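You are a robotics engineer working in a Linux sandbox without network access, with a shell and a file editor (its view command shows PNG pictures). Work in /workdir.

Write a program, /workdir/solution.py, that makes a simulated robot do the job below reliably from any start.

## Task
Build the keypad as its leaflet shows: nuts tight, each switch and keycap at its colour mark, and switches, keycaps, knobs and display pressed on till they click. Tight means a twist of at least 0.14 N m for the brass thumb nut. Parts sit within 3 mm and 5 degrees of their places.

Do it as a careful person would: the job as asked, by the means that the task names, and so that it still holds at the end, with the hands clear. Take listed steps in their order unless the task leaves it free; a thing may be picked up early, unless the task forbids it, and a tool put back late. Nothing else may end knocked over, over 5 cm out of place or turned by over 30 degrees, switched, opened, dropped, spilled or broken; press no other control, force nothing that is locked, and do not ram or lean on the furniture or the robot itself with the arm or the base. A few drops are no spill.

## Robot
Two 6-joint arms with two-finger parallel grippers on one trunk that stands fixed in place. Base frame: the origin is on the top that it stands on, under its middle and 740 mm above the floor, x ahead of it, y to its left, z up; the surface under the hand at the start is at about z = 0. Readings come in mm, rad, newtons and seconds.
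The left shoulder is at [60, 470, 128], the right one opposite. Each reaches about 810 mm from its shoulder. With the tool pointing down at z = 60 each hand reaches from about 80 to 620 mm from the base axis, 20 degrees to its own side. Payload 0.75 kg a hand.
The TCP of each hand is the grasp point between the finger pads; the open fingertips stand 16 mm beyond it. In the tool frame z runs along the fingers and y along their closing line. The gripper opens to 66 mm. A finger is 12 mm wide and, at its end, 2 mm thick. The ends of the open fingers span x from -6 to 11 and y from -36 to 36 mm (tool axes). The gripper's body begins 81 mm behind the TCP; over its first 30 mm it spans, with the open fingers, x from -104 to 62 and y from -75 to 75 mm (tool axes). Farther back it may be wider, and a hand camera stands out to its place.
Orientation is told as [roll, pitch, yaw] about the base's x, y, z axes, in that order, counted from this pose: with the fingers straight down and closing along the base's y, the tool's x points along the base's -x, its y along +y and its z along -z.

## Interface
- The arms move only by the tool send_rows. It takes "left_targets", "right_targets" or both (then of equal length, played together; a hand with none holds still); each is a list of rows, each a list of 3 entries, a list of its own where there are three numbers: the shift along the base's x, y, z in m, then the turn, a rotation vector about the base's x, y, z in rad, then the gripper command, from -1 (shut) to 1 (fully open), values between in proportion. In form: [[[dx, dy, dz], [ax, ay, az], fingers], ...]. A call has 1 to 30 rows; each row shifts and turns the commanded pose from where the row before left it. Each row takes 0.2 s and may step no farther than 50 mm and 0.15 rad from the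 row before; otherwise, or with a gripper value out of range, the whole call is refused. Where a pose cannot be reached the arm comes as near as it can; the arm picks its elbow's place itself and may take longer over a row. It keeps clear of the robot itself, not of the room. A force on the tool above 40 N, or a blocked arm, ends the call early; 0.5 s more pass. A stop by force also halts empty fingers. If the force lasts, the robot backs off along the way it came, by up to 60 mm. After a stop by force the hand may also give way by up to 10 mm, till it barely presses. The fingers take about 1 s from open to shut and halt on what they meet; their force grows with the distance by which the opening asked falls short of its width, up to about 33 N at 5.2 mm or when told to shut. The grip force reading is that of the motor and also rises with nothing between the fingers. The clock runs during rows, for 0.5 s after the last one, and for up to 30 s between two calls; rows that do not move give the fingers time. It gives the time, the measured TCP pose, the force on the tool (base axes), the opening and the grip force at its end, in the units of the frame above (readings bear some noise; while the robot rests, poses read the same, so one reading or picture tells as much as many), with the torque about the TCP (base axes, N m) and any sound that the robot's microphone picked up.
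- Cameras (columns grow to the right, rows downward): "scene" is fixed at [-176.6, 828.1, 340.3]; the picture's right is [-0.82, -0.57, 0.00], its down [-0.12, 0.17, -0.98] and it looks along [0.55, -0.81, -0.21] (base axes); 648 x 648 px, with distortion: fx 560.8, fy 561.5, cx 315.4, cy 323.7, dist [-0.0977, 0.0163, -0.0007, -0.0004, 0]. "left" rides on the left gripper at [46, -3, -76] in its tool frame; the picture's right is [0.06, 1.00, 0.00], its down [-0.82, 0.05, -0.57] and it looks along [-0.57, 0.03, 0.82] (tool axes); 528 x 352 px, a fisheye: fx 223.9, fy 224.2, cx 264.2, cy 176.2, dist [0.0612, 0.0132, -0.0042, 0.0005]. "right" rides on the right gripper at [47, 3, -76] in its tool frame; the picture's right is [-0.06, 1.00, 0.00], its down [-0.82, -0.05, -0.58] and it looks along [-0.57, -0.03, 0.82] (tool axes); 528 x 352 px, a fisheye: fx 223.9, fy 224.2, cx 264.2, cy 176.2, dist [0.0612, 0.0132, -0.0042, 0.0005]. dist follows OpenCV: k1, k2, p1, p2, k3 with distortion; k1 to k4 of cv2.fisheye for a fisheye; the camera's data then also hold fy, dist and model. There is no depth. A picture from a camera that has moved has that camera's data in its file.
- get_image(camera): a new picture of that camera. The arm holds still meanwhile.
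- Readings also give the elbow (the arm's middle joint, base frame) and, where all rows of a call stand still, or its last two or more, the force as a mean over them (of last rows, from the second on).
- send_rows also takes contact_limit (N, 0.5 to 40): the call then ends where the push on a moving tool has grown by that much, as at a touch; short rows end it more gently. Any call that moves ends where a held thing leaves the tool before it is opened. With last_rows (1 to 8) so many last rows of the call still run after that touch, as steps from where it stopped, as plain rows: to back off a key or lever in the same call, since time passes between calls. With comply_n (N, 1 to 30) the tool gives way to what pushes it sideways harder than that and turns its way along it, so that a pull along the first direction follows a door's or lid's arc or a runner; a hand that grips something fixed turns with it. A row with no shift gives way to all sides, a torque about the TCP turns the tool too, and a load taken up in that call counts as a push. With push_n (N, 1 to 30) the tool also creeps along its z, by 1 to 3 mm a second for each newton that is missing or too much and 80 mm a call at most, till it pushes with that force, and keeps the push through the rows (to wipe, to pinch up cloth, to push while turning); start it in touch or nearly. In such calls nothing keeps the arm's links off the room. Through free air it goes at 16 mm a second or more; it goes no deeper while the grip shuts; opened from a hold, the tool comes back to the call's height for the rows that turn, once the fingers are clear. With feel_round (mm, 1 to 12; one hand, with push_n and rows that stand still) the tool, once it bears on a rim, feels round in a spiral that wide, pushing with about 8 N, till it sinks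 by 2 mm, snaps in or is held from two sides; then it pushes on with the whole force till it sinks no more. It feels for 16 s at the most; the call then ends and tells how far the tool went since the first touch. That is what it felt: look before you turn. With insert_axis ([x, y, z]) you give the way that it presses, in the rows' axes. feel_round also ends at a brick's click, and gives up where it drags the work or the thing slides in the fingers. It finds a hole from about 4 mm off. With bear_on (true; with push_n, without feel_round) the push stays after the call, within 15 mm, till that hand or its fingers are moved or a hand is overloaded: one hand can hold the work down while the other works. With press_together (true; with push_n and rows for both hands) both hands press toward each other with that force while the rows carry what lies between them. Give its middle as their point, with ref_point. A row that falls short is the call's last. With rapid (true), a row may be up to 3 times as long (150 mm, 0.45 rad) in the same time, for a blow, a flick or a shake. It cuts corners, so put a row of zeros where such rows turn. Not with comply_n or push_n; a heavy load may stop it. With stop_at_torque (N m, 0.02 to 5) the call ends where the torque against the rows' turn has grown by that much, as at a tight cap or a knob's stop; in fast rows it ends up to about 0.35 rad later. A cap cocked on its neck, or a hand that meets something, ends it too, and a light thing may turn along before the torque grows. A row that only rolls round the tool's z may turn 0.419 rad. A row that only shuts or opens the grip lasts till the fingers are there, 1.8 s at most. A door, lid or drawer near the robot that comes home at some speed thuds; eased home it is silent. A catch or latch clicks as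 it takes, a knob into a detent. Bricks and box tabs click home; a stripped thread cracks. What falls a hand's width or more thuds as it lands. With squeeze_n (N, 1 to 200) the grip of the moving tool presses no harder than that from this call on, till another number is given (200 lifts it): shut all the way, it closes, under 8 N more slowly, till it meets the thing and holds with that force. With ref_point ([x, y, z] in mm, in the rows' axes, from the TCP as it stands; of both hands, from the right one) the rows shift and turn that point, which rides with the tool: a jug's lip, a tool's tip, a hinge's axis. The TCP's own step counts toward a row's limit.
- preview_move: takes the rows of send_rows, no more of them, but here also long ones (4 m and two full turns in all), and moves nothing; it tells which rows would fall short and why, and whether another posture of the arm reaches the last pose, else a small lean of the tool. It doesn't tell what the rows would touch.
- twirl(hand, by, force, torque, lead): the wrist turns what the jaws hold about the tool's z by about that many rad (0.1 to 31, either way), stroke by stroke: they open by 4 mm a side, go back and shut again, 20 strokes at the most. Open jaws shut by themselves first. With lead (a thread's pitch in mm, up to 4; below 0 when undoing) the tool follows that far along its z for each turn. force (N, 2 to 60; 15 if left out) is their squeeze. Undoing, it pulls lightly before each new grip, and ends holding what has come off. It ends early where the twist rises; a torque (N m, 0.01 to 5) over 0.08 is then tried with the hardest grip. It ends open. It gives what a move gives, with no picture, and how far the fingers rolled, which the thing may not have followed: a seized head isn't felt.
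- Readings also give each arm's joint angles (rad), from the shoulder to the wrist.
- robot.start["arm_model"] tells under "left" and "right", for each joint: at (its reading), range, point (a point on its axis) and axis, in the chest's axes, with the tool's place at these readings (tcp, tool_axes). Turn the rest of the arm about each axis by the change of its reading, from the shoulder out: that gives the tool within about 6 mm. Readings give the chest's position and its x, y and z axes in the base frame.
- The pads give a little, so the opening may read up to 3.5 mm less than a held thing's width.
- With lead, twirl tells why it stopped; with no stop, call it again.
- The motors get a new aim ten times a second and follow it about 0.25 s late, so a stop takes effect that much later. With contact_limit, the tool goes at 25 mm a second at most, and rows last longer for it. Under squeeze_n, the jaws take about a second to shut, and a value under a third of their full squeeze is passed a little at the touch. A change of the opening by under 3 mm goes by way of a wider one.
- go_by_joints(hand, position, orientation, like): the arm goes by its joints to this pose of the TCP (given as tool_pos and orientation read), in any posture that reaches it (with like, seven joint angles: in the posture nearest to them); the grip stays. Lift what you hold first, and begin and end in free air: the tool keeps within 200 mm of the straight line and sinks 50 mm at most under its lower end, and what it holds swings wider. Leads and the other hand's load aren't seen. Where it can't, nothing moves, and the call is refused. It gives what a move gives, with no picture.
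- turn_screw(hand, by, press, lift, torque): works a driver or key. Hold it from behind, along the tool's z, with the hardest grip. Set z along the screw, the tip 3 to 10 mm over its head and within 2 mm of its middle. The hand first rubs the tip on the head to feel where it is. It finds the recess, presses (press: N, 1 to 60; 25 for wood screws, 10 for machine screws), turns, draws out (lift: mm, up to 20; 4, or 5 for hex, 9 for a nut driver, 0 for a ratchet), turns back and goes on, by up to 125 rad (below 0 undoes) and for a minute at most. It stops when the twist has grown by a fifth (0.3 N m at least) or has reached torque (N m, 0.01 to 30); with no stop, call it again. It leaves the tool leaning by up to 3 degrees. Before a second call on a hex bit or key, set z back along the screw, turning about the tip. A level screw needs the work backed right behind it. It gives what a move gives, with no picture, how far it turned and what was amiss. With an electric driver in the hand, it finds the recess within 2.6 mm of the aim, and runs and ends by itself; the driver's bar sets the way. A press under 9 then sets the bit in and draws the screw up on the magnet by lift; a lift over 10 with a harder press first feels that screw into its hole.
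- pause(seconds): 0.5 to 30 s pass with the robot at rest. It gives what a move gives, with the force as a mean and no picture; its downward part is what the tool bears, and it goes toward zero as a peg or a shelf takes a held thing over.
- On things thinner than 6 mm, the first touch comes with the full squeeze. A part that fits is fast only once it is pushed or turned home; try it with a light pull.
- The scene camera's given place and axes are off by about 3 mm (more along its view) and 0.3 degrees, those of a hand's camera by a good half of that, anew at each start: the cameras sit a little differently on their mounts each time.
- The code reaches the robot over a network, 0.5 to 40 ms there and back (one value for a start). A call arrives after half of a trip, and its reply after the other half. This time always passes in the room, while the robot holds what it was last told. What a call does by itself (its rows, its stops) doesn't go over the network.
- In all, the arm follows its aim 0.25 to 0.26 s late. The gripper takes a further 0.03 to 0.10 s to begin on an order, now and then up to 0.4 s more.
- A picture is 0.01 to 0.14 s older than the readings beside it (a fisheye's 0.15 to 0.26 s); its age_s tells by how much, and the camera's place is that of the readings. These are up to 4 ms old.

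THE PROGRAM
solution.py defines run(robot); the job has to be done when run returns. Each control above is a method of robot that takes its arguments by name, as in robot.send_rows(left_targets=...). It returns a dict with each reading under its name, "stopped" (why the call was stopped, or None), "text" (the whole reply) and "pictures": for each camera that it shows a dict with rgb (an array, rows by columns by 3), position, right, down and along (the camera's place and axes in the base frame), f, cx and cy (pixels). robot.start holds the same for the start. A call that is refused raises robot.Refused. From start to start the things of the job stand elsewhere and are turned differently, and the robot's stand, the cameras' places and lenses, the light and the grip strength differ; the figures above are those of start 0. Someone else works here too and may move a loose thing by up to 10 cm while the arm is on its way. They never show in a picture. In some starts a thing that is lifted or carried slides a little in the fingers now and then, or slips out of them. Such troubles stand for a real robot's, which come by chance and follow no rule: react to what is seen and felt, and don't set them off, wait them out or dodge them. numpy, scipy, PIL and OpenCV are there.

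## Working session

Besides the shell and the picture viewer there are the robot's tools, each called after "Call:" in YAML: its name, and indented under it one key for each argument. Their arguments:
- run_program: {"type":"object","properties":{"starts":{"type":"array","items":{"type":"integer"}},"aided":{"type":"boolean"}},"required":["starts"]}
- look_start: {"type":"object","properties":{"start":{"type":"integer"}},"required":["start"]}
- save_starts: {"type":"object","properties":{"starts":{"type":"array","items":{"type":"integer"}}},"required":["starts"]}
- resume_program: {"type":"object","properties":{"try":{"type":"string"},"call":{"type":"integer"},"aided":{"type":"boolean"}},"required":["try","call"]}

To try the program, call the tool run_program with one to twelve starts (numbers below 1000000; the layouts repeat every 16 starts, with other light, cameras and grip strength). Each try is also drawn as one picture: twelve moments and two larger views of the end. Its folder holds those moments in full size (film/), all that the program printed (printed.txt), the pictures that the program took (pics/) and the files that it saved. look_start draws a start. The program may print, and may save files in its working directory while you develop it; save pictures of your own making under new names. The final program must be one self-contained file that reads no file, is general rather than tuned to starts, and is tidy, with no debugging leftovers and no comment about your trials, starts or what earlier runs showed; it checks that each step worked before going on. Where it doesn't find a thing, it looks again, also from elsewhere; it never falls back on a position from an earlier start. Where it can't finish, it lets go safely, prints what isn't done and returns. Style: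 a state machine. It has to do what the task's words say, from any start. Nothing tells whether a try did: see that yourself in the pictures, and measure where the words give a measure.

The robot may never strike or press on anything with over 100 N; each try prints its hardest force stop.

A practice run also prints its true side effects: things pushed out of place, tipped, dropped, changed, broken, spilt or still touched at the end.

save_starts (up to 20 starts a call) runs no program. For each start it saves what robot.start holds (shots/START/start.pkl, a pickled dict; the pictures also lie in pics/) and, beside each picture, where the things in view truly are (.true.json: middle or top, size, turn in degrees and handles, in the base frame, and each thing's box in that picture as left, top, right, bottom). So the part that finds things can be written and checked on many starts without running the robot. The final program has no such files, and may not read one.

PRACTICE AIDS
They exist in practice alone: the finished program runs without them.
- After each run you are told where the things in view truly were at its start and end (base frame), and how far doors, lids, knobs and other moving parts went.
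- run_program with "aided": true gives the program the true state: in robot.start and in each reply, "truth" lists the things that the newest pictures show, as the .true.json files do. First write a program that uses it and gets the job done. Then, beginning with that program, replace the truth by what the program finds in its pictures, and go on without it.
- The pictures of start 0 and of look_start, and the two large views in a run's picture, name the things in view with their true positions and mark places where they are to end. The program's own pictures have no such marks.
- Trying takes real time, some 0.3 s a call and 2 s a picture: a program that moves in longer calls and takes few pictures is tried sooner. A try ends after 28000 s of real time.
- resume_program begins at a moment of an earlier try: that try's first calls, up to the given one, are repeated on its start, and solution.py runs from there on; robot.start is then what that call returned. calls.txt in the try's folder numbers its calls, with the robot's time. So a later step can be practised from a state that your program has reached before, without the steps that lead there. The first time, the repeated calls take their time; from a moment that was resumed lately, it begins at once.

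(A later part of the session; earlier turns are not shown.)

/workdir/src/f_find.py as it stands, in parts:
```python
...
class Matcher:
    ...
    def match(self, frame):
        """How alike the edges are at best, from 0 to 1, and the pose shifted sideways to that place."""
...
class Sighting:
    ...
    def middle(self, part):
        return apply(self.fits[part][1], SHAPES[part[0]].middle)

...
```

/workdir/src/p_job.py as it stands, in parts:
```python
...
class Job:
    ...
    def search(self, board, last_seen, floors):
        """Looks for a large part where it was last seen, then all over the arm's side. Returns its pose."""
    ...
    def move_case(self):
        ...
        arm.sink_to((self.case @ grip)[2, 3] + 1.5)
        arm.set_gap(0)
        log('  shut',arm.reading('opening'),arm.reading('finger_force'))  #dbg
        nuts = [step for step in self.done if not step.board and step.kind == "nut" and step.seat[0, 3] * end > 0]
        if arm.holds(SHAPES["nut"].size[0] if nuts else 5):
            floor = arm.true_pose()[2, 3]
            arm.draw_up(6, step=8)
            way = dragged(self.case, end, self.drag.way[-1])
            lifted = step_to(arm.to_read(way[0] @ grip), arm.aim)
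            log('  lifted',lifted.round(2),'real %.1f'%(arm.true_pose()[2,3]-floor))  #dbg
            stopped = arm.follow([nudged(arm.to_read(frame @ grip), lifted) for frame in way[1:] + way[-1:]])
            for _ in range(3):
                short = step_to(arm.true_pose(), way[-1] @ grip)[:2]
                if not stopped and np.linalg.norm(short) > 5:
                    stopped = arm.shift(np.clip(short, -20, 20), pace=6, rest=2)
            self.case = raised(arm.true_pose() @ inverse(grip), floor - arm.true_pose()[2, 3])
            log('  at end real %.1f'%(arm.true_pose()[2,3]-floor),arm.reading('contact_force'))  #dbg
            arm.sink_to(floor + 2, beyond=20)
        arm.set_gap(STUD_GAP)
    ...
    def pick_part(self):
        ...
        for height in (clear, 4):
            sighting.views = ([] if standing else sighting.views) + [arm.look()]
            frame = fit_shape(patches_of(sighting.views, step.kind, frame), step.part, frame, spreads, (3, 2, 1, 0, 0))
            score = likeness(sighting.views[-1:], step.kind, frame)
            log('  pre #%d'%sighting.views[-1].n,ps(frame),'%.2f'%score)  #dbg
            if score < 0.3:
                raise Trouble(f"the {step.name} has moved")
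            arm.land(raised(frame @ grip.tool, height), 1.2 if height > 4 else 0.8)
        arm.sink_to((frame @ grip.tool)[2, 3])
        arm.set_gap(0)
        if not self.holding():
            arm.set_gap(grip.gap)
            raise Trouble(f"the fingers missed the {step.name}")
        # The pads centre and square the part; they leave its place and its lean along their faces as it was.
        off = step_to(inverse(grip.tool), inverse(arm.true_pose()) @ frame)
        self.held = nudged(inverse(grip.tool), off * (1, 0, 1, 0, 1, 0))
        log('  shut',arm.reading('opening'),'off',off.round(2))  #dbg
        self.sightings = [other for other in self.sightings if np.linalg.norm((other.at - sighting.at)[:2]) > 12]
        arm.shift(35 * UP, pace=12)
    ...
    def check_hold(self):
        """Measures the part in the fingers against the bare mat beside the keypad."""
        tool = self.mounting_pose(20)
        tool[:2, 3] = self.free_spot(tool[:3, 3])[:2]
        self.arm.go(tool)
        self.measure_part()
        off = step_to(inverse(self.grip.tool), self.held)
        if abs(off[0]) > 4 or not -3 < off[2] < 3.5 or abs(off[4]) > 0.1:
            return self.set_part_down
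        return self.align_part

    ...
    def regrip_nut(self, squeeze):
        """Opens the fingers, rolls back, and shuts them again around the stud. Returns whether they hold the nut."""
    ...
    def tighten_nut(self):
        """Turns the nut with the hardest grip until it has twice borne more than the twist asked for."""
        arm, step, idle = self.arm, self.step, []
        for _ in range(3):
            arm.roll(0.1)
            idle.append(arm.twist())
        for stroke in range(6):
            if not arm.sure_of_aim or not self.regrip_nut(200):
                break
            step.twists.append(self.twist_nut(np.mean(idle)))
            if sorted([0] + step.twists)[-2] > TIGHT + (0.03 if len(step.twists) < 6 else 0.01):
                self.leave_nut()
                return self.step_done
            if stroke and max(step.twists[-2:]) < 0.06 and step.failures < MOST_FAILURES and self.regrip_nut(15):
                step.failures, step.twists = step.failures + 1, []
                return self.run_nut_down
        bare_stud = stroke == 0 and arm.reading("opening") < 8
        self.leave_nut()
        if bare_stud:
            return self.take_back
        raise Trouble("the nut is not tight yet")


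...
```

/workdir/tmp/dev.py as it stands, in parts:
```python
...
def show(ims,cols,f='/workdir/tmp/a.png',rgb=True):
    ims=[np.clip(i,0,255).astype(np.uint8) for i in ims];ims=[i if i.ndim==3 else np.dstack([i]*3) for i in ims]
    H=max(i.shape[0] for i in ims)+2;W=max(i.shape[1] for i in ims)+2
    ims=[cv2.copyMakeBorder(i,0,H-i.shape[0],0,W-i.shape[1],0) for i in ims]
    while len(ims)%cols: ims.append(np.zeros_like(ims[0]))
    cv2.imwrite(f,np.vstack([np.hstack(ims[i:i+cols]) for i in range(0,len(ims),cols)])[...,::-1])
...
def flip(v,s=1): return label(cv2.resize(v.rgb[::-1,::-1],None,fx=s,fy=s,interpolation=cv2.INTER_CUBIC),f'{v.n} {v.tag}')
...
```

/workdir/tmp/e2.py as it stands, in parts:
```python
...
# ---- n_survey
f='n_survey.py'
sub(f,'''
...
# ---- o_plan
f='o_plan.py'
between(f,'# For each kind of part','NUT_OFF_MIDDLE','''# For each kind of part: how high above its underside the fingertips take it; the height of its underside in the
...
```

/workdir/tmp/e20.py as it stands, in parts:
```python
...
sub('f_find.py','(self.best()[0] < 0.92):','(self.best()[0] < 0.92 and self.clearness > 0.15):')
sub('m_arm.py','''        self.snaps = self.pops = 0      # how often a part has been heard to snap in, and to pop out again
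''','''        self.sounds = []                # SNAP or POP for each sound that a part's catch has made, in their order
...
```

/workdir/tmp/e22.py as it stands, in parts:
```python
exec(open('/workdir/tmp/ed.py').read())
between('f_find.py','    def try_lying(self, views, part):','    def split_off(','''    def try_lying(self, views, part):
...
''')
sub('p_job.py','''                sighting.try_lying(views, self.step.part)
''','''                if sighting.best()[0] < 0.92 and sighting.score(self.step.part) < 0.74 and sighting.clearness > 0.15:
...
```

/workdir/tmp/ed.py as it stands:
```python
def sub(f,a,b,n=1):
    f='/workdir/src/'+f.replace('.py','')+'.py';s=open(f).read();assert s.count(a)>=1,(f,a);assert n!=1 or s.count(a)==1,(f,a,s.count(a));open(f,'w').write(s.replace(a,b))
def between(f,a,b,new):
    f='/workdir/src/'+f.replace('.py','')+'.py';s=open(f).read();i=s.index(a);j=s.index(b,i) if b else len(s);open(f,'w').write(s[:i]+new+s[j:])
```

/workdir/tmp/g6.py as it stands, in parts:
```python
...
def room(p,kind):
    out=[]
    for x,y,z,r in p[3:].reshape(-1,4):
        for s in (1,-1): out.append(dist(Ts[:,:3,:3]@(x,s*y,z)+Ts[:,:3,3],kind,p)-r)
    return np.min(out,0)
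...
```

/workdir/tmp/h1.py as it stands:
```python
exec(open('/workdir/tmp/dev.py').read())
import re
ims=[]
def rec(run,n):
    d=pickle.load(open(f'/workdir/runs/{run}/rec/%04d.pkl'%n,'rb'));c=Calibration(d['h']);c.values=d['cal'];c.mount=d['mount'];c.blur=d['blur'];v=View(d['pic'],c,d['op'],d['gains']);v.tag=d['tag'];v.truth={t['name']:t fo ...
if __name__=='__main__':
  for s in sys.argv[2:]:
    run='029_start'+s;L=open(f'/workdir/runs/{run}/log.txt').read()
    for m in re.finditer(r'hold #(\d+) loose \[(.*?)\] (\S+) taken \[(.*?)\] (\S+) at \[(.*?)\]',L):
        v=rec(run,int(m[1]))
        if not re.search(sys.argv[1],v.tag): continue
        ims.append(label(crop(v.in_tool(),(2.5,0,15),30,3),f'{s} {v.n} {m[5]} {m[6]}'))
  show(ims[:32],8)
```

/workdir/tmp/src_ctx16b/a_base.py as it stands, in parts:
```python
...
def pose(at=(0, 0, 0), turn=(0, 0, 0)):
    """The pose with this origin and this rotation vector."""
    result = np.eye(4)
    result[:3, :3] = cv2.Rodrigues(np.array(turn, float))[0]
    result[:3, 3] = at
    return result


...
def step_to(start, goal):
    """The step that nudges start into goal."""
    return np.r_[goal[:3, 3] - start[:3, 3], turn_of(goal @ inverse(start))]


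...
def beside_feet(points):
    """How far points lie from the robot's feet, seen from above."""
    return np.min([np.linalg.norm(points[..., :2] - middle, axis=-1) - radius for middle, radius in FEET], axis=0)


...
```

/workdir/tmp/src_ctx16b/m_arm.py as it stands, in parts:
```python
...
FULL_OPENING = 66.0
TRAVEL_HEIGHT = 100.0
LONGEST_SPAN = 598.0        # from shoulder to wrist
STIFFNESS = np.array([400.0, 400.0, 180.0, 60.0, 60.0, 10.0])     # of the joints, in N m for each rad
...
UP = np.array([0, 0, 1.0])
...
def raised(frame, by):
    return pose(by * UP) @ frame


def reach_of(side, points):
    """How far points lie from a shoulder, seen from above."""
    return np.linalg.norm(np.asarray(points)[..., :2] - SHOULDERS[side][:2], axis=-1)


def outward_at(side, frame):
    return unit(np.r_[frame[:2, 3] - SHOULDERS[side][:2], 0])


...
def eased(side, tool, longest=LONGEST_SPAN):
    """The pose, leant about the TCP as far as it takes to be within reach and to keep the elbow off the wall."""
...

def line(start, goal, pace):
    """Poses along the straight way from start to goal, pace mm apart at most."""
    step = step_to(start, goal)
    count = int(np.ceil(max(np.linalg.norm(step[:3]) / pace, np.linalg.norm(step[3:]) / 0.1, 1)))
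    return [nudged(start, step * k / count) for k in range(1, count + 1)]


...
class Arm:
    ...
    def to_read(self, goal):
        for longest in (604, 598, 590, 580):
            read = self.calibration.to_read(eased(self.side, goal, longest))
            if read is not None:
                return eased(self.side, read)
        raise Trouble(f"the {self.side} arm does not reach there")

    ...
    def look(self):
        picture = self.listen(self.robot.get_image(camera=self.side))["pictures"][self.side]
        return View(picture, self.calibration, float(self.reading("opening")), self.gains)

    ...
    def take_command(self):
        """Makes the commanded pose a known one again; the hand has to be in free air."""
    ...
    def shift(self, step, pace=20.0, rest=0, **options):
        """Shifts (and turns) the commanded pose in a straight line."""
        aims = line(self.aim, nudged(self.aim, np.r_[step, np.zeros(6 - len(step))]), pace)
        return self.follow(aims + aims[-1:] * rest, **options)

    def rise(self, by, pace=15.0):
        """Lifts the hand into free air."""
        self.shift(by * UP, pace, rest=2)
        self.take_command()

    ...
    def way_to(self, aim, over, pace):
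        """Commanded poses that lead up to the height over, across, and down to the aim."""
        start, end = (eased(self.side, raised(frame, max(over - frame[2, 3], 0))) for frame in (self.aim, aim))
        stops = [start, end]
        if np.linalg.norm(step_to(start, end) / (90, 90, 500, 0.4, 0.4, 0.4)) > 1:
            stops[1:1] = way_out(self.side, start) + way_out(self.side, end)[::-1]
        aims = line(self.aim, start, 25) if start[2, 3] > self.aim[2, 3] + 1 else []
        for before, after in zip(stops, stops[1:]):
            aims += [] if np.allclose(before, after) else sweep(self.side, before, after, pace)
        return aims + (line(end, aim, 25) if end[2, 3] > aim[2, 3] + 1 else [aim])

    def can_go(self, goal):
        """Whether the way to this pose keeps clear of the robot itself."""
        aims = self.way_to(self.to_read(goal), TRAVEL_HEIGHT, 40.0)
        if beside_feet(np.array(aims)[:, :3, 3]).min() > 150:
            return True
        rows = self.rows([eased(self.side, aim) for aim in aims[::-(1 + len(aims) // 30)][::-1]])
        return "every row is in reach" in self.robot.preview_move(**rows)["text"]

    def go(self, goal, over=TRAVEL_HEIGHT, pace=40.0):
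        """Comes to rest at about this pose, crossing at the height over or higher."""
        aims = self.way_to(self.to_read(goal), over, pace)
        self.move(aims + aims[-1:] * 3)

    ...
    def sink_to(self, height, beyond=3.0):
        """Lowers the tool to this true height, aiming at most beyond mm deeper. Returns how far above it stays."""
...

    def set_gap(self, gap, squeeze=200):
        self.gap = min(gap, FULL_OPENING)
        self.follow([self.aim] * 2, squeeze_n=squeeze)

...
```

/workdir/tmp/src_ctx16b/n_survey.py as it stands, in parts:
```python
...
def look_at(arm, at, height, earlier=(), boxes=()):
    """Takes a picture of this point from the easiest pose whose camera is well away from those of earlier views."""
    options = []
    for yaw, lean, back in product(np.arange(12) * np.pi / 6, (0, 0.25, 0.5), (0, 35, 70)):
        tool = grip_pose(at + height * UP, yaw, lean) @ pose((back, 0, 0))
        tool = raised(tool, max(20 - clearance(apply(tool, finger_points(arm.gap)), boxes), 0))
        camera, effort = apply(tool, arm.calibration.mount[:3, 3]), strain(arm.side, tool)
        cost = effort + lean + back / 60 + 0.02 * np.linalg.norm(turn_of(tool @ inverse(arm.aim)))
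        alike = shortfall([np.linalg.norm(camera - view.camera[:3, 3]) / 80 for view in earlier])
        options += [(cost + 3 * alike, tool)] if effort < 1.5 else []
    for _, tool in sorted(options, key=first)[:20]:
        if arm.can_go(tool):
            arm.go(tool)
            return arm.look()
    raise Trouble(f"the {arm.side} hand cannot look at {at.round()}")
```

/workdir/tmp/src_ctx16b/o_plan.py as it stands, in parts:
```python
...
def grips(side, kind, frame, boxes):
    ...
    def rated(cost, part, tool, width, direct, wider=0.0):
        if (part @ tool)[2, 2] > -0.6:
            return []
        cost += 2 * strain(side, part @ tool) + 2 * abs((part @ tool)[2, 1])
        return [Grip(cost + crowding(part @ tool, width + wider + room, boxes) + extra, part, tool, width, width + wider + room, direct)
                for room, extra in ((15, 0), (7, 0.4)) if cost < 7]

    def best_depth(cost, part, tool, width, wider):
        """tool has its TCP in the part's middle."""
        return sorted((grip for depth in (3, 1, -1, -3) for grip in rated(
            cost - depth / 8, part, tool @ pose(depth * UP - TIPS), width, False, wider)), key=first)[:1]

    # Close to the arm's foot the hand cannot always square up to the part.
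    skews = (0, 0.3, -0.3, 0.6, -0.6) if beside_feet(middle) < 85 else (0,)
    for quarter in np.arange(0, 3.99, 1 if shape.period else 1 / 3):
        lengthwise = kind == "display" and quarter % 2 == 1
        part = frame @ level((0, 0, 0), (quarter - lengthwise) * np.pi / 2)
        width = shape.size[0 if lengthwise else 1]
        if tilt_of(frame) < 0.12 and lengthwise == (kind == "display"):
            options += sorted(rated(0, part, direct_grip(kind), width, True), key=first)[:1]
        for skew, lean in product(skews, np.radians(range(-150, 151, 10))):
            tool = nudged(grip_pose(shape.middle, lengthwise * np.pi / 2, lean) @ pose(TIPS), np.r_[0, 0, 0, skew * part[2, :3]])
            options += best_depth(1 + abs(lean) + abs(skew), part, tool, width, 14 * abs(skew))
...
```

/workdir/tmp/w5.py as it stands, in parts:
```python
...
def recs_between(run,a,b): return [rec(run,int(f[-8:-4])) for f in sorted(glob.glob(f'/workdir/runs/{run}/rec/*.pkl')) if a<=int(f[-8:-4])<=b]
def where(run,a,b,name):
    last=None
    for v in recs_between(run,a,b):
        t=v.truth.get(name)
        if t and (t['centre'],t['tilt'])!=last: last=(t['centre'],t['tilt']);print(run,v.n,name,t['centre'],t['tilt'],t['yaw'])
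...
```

```bash
cd /workdir; cat > tmp/e23.py <<'E'
exec(open('/workdir/tmp/ed.py').read())
sub('m_arm.py','''def line(start, goal, pace):
''','''def lifted(side, frame, by):
    """The pose raised, and drawn a little away from the arm's own foot if that is near."""
    return pose(by * UP + outward_at(side, frame) * np.clip(175 - reach_of(side, frame[:3, 3]), 0, by / 3)) @ frame


def line(start, goal, pace):
''')
sub('m_arm.py','''        self.shift(by * UP, pace, rest=2)
        self.take_command()''','''        self.shift(step_to(self.aim, lifted(self.side, self.aim, by)), pace, rest=2)
        self.take_command()''')
sub('m_arm.py','''        start, end = (eased(self.side, raised(frame, max(over - frame[2, 3], 0))) for frame in (self.aim, aim))
''','''        start = eased(self.side, lifted(self.side, self.aim, max(over - self.aim[2, 3], 0)))
        end = eased(self.side, raised(aim, max(over - aim[2, 3], 0)))
''')
between('m_arm.py','''        if beside_feet(np.array(aims)[:, :3, 3]).min() > 150:''','''        return "every row is in reach"''','''        room = beside_feet(np.array(aims)[:, :3, 3])
        if room.min() > 150:
            return True
        room[::-(1 + len(aims) // 12)] = 0
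        rows = self.rows([eased(self.side, aims[index]) for index in sorted(np.argsort(room)[:30])])
''')
sub('p_job.py','''            lifted = step_to(arm.to_read(way[0] @ grip), arm.aim)
            log('  lifted',lifted.round(2)''','''            lift = step_to(arm.to_read(way[0] @ grip), arm.aim)
            log('  lifted',lift.round(2)''')
sub('p_job.py','arm.to_read(frame @ grip), lifted)','arm.to_read(frame @ grip), lift)')
sub('n_survey.py','(0, 0.25, 0.5), (0, 35, 70)):','(0, 0.25, 0.5), (0, 35, -25, 70, 105)):')
sub('n_survey.py','lean + back / 60 + ','lean + abs(back) / 60 + ')
sub('n_survey.py','''            arm.go(tool)
            return arm.look()
''','''            with suppress(Trouble):
                arm.go(tool)
                return arm.look()
            arm.rise(30)
''')
between('o_plan.py','    def best_depth(cost, part, tool, width, wider):','    for quarter in','''    def best_depth(cost, part, tool, width, wider):
        """tool has its TCP in the part's middle. A part that has to turn between the fingers is taken low down."""
        tool = tool @ pose(-TIPS)
        sunk = [(depth, pose(-depth * part[2, :3]) @ tool) for depth in (3, 1.5)] if wider > 3 else [
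            (depth, tool @ pose(depth * UP)) for depth in (3, 1, -1, -3)]
        return sorted((grip for depth, tool in sunk for grip in rated(cost - depth / 8, part, tool, width, False, wider)),
                      key=first)[:1]

    # Close to the arm's foot the hand cannot always square up to the part.
    skews = (0, 0.3, -0.3, 0.6, -0.6) if beside_feet(middle) < 85 else (0,)
''')
sub('p_job.py','''        arm.sink_to((frame @ grip.tool)[2, 3])
        arm.set_gap(0)
''','''        arm.sink_to((frame @ grip.tool)[2, 3])
        arm.set_gap(0, HARDEST if grip.direct else 12)
''')
sub('m_arm.py','def set_gap(self, gap, squeeze=200):','def set_gap(self, gap, squeeze=HARDEST):')
sub('m_arm.py','TRAVEL_HEIGHT = 100.0\n','HARDEST = 200               # the squeeze that lifts any limit\nTRAVEL_HEIGHT = 100.0\n')
sub('p_job.py','self.regrip_nut(200)','self.regrip_nut(HARDEST)')
E
python3 tmp/e23.py; cat > tmp/f.sh <<'E'
f() { python3 - "$@" <<'P'
import re,sys
run,a,b=sys.argv[1],int(sys.argv[2]),int(sys.argv[3]);w=int((sys.argv[4:]+[170])[0]);n=0;tb=False
for l in open(f'/workdir/runs/{run}/log.txt'):
    m=re.search(r'#(\d+)',l)
    if m: n=int(m[1])
    if 'Traceback' in l: tb=True
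    if l.startswith('trouble in'): tb=False
    if tb or not a<=n<=b or re.match(r'\s*$|TROUBLE|    land|    gain|  awkward|.*preview_move',l): continue
    print(re.sub(r' cpu=.*|np.float64|; the commanded pose.*|send_rows','',re.sub(r'(?<=\S) +',' ',l.rstrip()))[:w])
P
}
E
. tmp/f.sh; f 034_start149 305 452
```

```text
  pre #306 [ 406.2 -210.5 8. ] [ 0. 0. 30.] 0.99
  shut 18.7 off [ 0.82 -0.08 -0.7 -0. 0. -0.01]
check_hold brass nut #314 t=602
  hold #316 loose [-1.5 -0.2 1.9 0.1 -2.4 -0. ] 0.58 taken [-0.1 -0.2 0. ] 0.55 at [ 1.8 -0.2 19.5]
align_part brass nut #316 t=607
  case #318 [276.3 -10.7 9.2] [ 0.1 0. 135.8] by [0. 0.6 0.6] 0.95 0.21 [138 4] [140 14] newest 0.95
  case #320 [276.9 -11. 9.2] [ 0.1 0. 135.9] by [-0.6 -0.2 -0. ] 0.94 0.38 [266 21] [277 50] newest 0.95
  hover miss [-0.4 -0.4 0.9 0.1 0.1 0.3]
start_nut brass nut #323 t=625
    felt after 7.0 lost 3.0 push 8.6
  on stud [ 0.8 -1.2 5.5]
trouble in start_nut: the nut came down beside the stud's middle
recover brass nut #328 t=630
check_hold brass nut #330 t=633
  hold #332 loose [-0.7 0.1 1.9 -0. -5.9 0. ] 0.49 taken [1.5 0.1 0. ] 0.45 at [ 3.3 -0. 19.5]
align_part brass nut #332 t=635
  case #334 [279.2 -8.6 9.9] [ -0. 0. 136.9] by [ 0.1 -3.3 0.8] 0.25 0.00 [35 0] [135 13] newest 0.25
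  case #334 [277.6 -10.2 16.8] [ 0. -0.2 138.9] by [ 0. -1. 7.6] 0.28 0.06 [39 1] [133 13] newest 0.41
  case #334 [279.2 -8.6 9.9] [ -0. 0. 136.9] by [ 0. -3.3 0.7] 0.24 0.00 [34 0] [134 13] newest 0.25
  locate (poor) keypad [330.3 -65.9 23. ] [ 0. -0. 159.4] [0.36 0.11]
  locate (poor) keypad [336.1 -63.8 14. ] [ 0.1 -0.1 141.1] [0.27 0.1 ]
  #343  | heard: thud stopped in row 8 (right hand): the held thing left the tool
trouble in align_part: the right arm was stopped on its way: stopped in row 8 (right hand): the held thing left the tool
recover brass nut #343 t=657
lose_part brass nut #345 t=659
the brass nut slipped out of the fingers
trouble in lose_part: can't multiply sequence by non-int of type 'numpy.bool'
recover brass nut #353 t=676
find_part brass nut #355 t=683
  inspect ('nut', 'brass') [ 409. -280. 10.] [357, 359] {'nutbra': (0.42)} [ 421. -281.3 11.4] [ 32.5 -1. -17.1]
trouble in find_part: can't multiply sequence by non-int of type 'numpy.bool'
recover brass nut #366 t=710
find_part brass nut #368 t=718
  inspect ('nut', 'brass') [ 398. -462. 10.] [370, 373] {'nutbra': (0.72)} [ 388.5 -445.9 23.8] [ 19. -9.6 -169.3]
pick_part brass nut #373 t=731
  grip cost 0.62 direct False gap 34.302231959039275 [ 389.5 -442.1 43.5] [ 0. -21.2 -105. ]
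  pre #375 [ 391.5 -442. 26.7] [ 2.8 -2.3 -105.5] 0.99
  pre #378 [ 391.6 -441.9 26.7] [ 2.9 -1.9 -106. ] 1.02
  shut 18.5 off [-1.26 0.51 -0.64 0. 0. -0. ]
set_part_down brass nut #383 t=758
  hold #385 loose [ 0.4 0.1 1.8 0.1 -2.6 -0. ] 0.59 taken [1.9 0.3 0. ] 0.55 at [ 4.2 0.3 19.1]
  set down [ 305.3 -285.7 8. ] [0. 0. 0.] tool [ 309.5 -286. 27.1] [0. 0. 0.]
  #387  | stopped in row 8 (right hand): the force on the tool passed its limit at 50 N (the readings are from after the stop)
trouble in set_part_down: the right arm was stopped on its way: stopped in row 8 (right hand): the force on the tool passed its limit at 50 N (the readings are from after
recover brass nut #387 t=771
set_part_down brass nut #389 t=774
  hold #391 loose [-0.2 0. 1.8 0. 0.5 -0. ] 0.63 taken [0.7 0.1 0. ] 0.59 at [ 4.9 0.4 19.1]
  set down [ 304.6 -285.6 8. ] [0. 0. 0.] tool [ 309.5 -286. 27.1] [0. 0. 0.]
  #393  | stopped in row 8 (right hand): the force on the tool passed its limit at 51 N (the readings are from after the stop)
trouble in set_part_down: the right arm was stopped on its way: stopped in row 8 (right hand): the force on the tool passed its limit at 51 N (the readings are from after
recover brass nut #393 t=783
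set_part_down brass nut #395 t=786
  hold #397 loose [-0.1 -0.1 2.3 0. -1.3 0. ] 0.64 taken [ 1.3 -0. 0. ] 0.60 at [ 6.2 0.4 19.1]
  set down [ 303.3 -285.6 8. ] [0. 0. 0.] tool [ 309.5 -286. 27.1] [0. 0. 0.]
  #399  | stopped in row 8 (right hand): the force on the tool passed its limit at 56 N (the readings are from after the stop)
trouble in set_part_down: the right arm was stopped on its way: stopped in row 8 (right hand): the force on the tool passed its limit at 56 N (the readings are from after
recover brass nut #399 t=796
set_part_down brass nut #401 t=798
  hold #403 loose [-0.5 -0.1 1.7 0.1 -6.8 0. ] 0.66 taken [ 1.9 -0. 0. ] 0.64 at [ 8.1 0.3 19.1]
  set down [ 301.4 -285.7 8. ] [0. 0. 0.] tool [ 309.5 -286. 27.1] [0. 0. 0.]
  #405  | stopped in row 8 (right hand): the force on the tool passed its limit at 48 N (the readings are from after the stop)
trouble in set_part_down: the right arm was stopped on its way: stopped in row 8 (right hand): the force on the tool passed its limit at 48 N (the readings are from after
recover brass nut #405 t=808
set_part_down brass nut #407 t=811
  hold #409 loose [-0. -0.1 2.1 -0. -2. 0. ] 0.69 taken [ 1.5 -0. 0. ] 0.64 at [ 9.6 0.3 19.1]
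  set down [ 301.4 -285.7 8. ] [0. 0. 0.] tool [ 309.5 -286. 27.1] [0. 0. 0.]
  #411  | stopped in row 8 (right hand): the force on the tool passed its limit at 47 N (the readings are from after the stop)
trouble in set_part_down: the right arm was stopped on its way: stopped in row 8 (right hand): the force on the tool passed its limit at 47 N (the readings are from after
recover brass nut #411 t=821
set_part_down brass nut #413 t=823
  hold #415 loose [-1.9 -0.2 3.9 -0. -7.1 0. ] 0.66 taken [ 0.7 -0.2 0. ] 0.52 at [ 8.8 0.1 19.1]
  set down [ 300.7 -285.9 8. ] [0. 0. 0.] tool [ 309.5 -286. 27.1] [0. 0. 0.]
  #417  | stopped in row 8 (right hand): the force on the tool passed its limit at 52 N (the readings are from after the stop)
trouble in set_part_down: the right arm was stopped on its way: stopped in row 8 (right hand): the force on the tool passed its limit at 52 N (the readings are from after
recover brass nut #417 t=833
set_part_down brass nut #419 t=836
  hold #421 loose [ 0.4 -0.2 2.8 0.3 -1.4 0.1] 0.67 taken [ 0.3 -0.2 4.1] 0.71 at [ 9.1 -0. 23.2]
  set down [ 300.4 -286. 8. ] [0. 0. 0.] tool [ 309.5 -286. 31.2] [0. 0. 0.]
  #423  | stopped in row 10 (right hand): the held thing left the tool
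trouble in set_part_down: the right arm was stopped on its way: stopped in row 10 (right hand): the held thing left the tool
recover brass nut #423 t=846
lose_part brass nut #425 t=849
the brass nut slipped out of the fingers
trouble in lose_part: can't multiply sequence by non-int of type 'numpy.bool'
recover brass nut #433 t=864
GIVEUP brass nut
find_part red switch #435 t=872
  inspect ('switch', 'red') [ 200. -291. 16.] [438] {'swired': 1.04, 'capred': 0.76} [ 200.1 -291.4 8. ] [0. 0. 1.]
pick_part red switch #438 t=875
  grip cost 0.00 direct True gap 30.6 [ 203.6 -291.4 31.7] [0. 0. 1.]
  pre #441 [ 200.1 -291.5 8. ] [0. 0. 0.8] 1.01
  pre #443 [ 200.1 -291.3 8. ] [0. 0. 0.7] 0.94
  shut 14.0 off [ 0.49 -0.77 -0.75 -0. 0.01 -0.01]
check_hold red switch #449 t=895
  hold #451 loose [-0.3 -0.1 1. -0.1 3.3 0.1] 0.75 taken [-0.4 -0.1 0. ] 0.76 at [ 3.6 -0.1 23. ]
align_part red switch #451 t=898
```

```bash
cd /workdir; python3 - <<'E'
import sys
sys.argv=['x']
exec(open('/workdir/tmp/w5.py').read())
R='034_start149';V=recs_between(R,316,400);print([v.n for v in V]);where(R,200,460,'keypad case')
show([flip(v) for v in V if v.n in(316,320,332,334,338,375)],3)
E
. tmp/f.sh; f 034_start157 436 500;grep -h -B2 -A0 "on stud" runs/034*/log.txt | grep -v "^--" | tr '\n' ' ' | sed 's/  hover/\nhover/g' | cut -c1-170
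```

```text
[316, 318, 320, 332, 334, 338, 340, 342, 348, 350, 353, 357, 359, 361, 363, 366, 370, 373, 375, 378, 385, 391, 397]
034_start149 204 keypad case [285.0, -15.0, 20.0] 0 135.0
034_start149 280 keypad case [285.0, -16.0, 20.0] 0 135.0
034_start149 302 keypad case [284.0, -17.0, 20.0] 0 135.0
034_start149 332 keypad case [276.0, -85.0, 25.0] 3 164.0
034_start149 334 keypad case [265.0, 5.0, 30.0] 5 137.0
034_start149 338 keypad case [329.0, -60.0, 54.0] 17 151.0
034_start149 340 keypad case [357.0, -87.0, 59.0] 34 141.0
034_start149 342 keypad case [353.0, -499.0, 81.0] 90 93.0
034_start149 348 keypad case [388.0, -371.0, 20.0] 2 82.0
034_start149 385 keypad case [317.0, -224.0, 27.0] 5 79.0
034_start149 391 keypad case [312.0, -222.0, 27.0] 3 76.0
034_start149 397 keypad case [312.0, -221.0, 27.0] 3 75.0
034_start149 403 keypad case [310.0, -221.0, 27.0] 3 75.0
034_start149 409 keypad case [308.0, -222.0, 27.0] 3 75.0
034_start149 415 keypad case [307.0, -221.0, 27.0] 3 75.0
034_start149 421 keypad case [305.0, -222.0, 27.0] 3 75.0
034_start149 428 keypad case [302.0, -215.0, 26.0] 3 73.0
check_hold brass nut #440 t=826
  hold #442 loose [-0.6 -0. 2.1 0.1 2. -0. ] 0.66 taken [ 0.1 -0. 0. ] 0.64 at [ 1.3 -0. 18.8]
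align_part brass nut #442 t=832
  case #444 [323.8 -6.3 9.7] [ 0. -0. 150.8] by [0.9 1.3 0. ] 0.71 0.42 [104 8] [142 14] newest 0.70
  case #446 [324.1 -6.6 9.7] [ 0.1 0.1 150.7] by [-0.3 0.1 -0. ] 0.74 0.36 [209 20] [277 50] newest 0.76
  hover miss [ 0. 0.4 -0.1 0. -0.1 -0.1]
start_nut brass nut #449 t=849
    felt after 8.8 lost 3.7 push 5.1
  on stud [0.4 1.7 4.7]
trouble in start_nut: the nut came down beside the stud's middle
recover brass nut #455 t=855
check_hold brass nut #457 t=858
  hold #459 loose [-0.8 -0. 2.9 0.1 0.5 -0. ] 0.67 taken [0.6 0.1 0. ] 0.63 at [ 1.9 0.1 18.8]
align_part brass nut #459 t=860
  case #461 [326.4 -6.2 8.9] [ -0. 0. 150.8] by [-1.8 -1.5 -0.8] 0.06 0.17 [9 4] [140 19] newest 0.06
  case #461 [323.4 -11. 9.6] [ 0. 0. 152.6] by [-1.6 4.2 -0.1] 0.70 0.55 [99 17] [137 26] newest 0.70
  case #463 [323.3 -10.3 9.9] [ 0. 0.1 153. ] by [ 0.4 -0.6 0.3] 0.67 0.44 [191 28] [279 58] newest 0.74
  hover miss [ 0.4 -0.7 -0.4 -0. -0.2 0. ]
  hover miss [ 0. 0.4 1.2 0.2 -0.3 0. ]
start_nut brass nut #469 t=887
    felt after 7.3 lost 2.7 push 7.2
  on stud [0.5 1.5 4.9]
trouble in start_nut: the nut came down beside the stud's middle
recover brass nut #474 t=892
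check_hold brass nut #476 t=895
  hold #478 loose [-0.7 -0.1 2.3 -0. -2.8 -0.1] 0.61 taken [ 1.1 -0.1 0. ] 0.58 at [ 3. 0. 18.8]
align_part brass nut #478 t=897
  case #480 [322.5 -10.6 10.5] [ 0. -0. 153.5] by [0.6 0.6 0.6] 0.07 0.05 [10 1] [141 17] newest 0.06
  case #480 [322.5 -10.6 10.4] [ 0. -0. 153.5] by [0.6 0.6 0.5] 0.07 0.05 [10 1] [141 17] newest 0.06
  case #480 [322.7 -10.9 10.4] [ 0. -0. 153.3] by [0.3 0.8 0.5] 0.07 0.04 [11 1] [142 18] newest 0.06
  locate keypad 2 [303.7 -9.3 10.1] [ -0.2 0.2 157.7] [0.86 0.62]
  locate keypad 2 [303.3 -9.6 10. ] [ 0.1 0.3 157.9] [0.8 0.67]
trouble in align_part: the case was not where it had been
recover brass nut #487 t=915
set_part_down brass nut #489 t=919
  hold #491 loose [-3.3 -0.1 4. -0. -9.7 -0. ] 0.66 taken [0.8 0. 0. ] 0.51 at [ 3.8 0. 18.8]
  set down [ 257.7 -202. 8. ] [ 0. -0. 0.] tool [ 261.5 -202. 26.8] [0. 0. 0.]
    felt after 7.6 lost 2.4 push 8.2
start_nut brass nut #307 t=575 cpu=63 wall=939     felt after 7.2 lost 2.8 push 6.2   on stud [-0.6 -0.   5.2] start_nut brass nut #441 t=806 cpu=71 wall=1375     felt af
```

View /workdir/tmp/a.png

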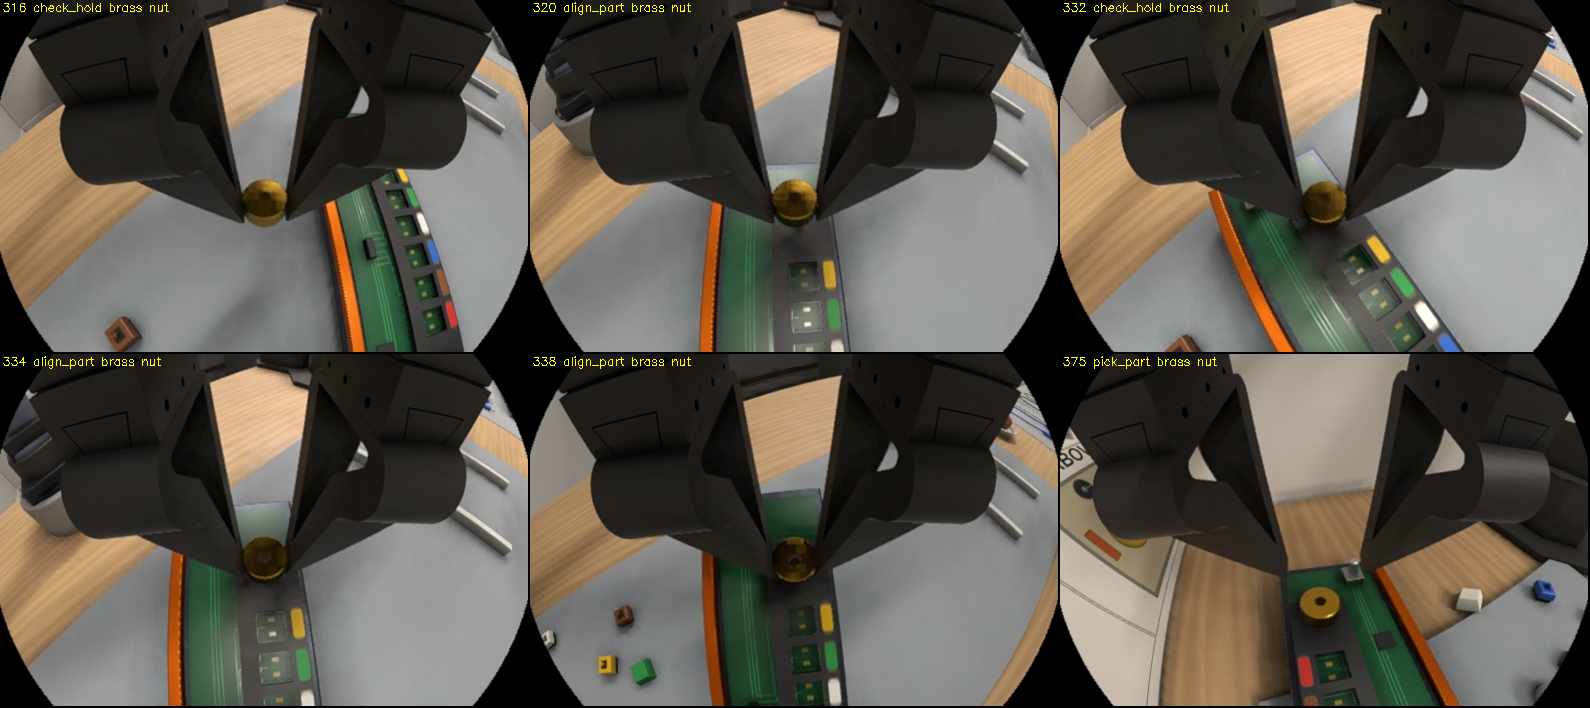

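```bash
cd /workdir; python3 - <<'E'
import re,glob,numpy as np
R=[]
for f in sorted(glob.glob('/workdir/runs/03[234]_start*/log.txt')+glob.glob('/workdir/runs/029_start*/log.txt')):
    L=open(f).read().split('\n')
    for i,l in enumerate(L):
        m=re.match(r'  on stud \[(.*)\]',l)
        if m:
            v=np.array(m[1].split(),float);k=0
            for x in L[i+1:]:
                k+='regrip off' in x
                if x.startswith('DONE') or x.startswith('trouble in'): break
            R.append((np.hypot(*v[:2]),f.split('/')[-2],v,k,x[:70]))
R.sort(key=lambda r:-r[0])
for r in R:
    if r[0]>1.0 or 'DONE' not in r[4]: print('%.1f'%r[0],*r[1:])
print(len(R),np.percentile([r[2][2] for r in R],[0,10,50,90,100]),np.percentile([r[3] for r in R],[0,10,50,90,100]))
E
. tmp/f.sh; f 034_start157 500 560 | grep -v regrip
```

```text
1.7 034_start157 [0.4 1.7 4.7] 0 trouble in start_nut: the nut came down beside the stud's middle
1.6 034_start157 [0.5 1.5 4.9] 0 trouble in start_nut: the nut came down beside the stud's middle
1.5 033_start135 [ 0.  -1.5  4.6] 0 trouble in start_nut: the nut came down beside the stud's middle
1.4 034_start149 [ 0.8 -1.2  5.5] 0 trouble in start_nut: the nut came down beside the stud's middle
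1.1 029_start56 [0.7 0.9 4.6] 11 DONE brass nut failures 0
1.1 029_start59 [0.5 1.  5.1] 10 DONE brass nut failures 1
1.1 032_start98 [-0.  -1.1  4.4] 10 DONE brass nut failures 0
1.1 029_start60 [ 0.7 -0.8  4.8] 10 DONE brass nut failures 0
1.0 032_start97 [-1.  -0.3  5.1] 10 DONE brass nut failures 0
1.0 033_start135 [-0.9 -0.5  4.3] 9 DONE brass nut failures 1
1.0 029_start63 [ 0.2 -1.   4.7] 9 DONE brass nut failures 0
0.8 029_start51 [-0.5 -0.6  3.2] 1 trouble in take_back: the brass nut is not home
0.6 029_start59 [-0.5  0.4  6.3] 1 trouble in take_back: the brass nut is not home
0.6 029_start59 [-0.3 -0.5  5. ] 7 trouble in check_part: the case was not where it had been
0.5 029_start51 [-0.2  0.5  3. ] 1 trouble in take_back: the brass nut is not home
0.4 029_start56 [-0.4 -0.1  5. ] 13 trouble in tighten_nut: the nut is not tight yet
0.4 032_start107 [ 0.2 -0.3  4.3] 14 trouble in tighten_nut: the nut is not tight yet
79 [0.7  3.96 4.9  5.6  6.8 ] [ 0.   8.6 10.  12.  14. ]
clear_way brass nut #501 t=941
move_case brass nut #501 t=941
  case #504 [303.9 -9.6 9.7] [ 0. 0.2 158. ] by [-0.5 -0.3 -0.3] 0.73 0.51 [157 33] [210 60] newest 0.73
  shut 3.7 27.8
  lifted [-2.7 2.19 30.97 0.01 -0.01 -0. ] real 6.6
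  at end real 14.5 [-5.1 -6.4 -4. ]
  locate keypad 2 [332.9 -8.2 10.3] [ -0.2 0.3 149.7] [0.87 0.65]
  locate keypad 2 [332.5 -8.2 10. ] [ 0.2 0.2 149.8] [0.85 0.65]
find_part brass nut #522 t=982
  inspect ('nut', 'brass') [ 262. -204. 13.] [524, 527] {'nutbra': (1.06)} [ 261.7 -204.4 7. ] [ 4. -4. -150.2]
pick_part brass nut #527 t=996
  grip cost 0.00 direct True gap 34.302231959039275 [ 262.2 -205.2 28.2] [ 0. 0. -60.2]
  pre #530 [ 261.6 -203. 8. ] [ 0. 0. -60.2] 1.03
  pre #532 [ 262. -202.8 8. ] [ 0. 0. -60.2] 1.01
  shut 19.1 off [ 0.76 -0.05 0.03 -0. -0. -0. ]
check_hold brass nut #536 t=1022
  hold #539 loose [-0.8 -0.1 2.2 0. 1.5 0. ] 0.65 taken [ 0. -0.1 0. ] 0.64 at [ 1.8 -0.1 20.2]
align_part brass nut #539 t=1030
  case #541 [332. -7.9 9.9] [ 0. -0. 150.] by [ 0.5 -0. -0.1] 0.69 0.44 [98 8] [138 13] newest 0.69
  case #543 [332.7 -8. 9.7] [ 0.1 0. 150.1] by [-0.6 -0.2 -0.2] 0.73 0.29 [207 14] [278 43] newest 0.78
  hover miss [-0.3 0.3 -0.6 -0.2 0.4 0.4]
start_nut brass nut #545 t=1044
    felt after 9.8 lost 2.7 push 3.8
  on stud [-0. -0.2 4.3]
run_nut_down brass nut #552 t=1051
```

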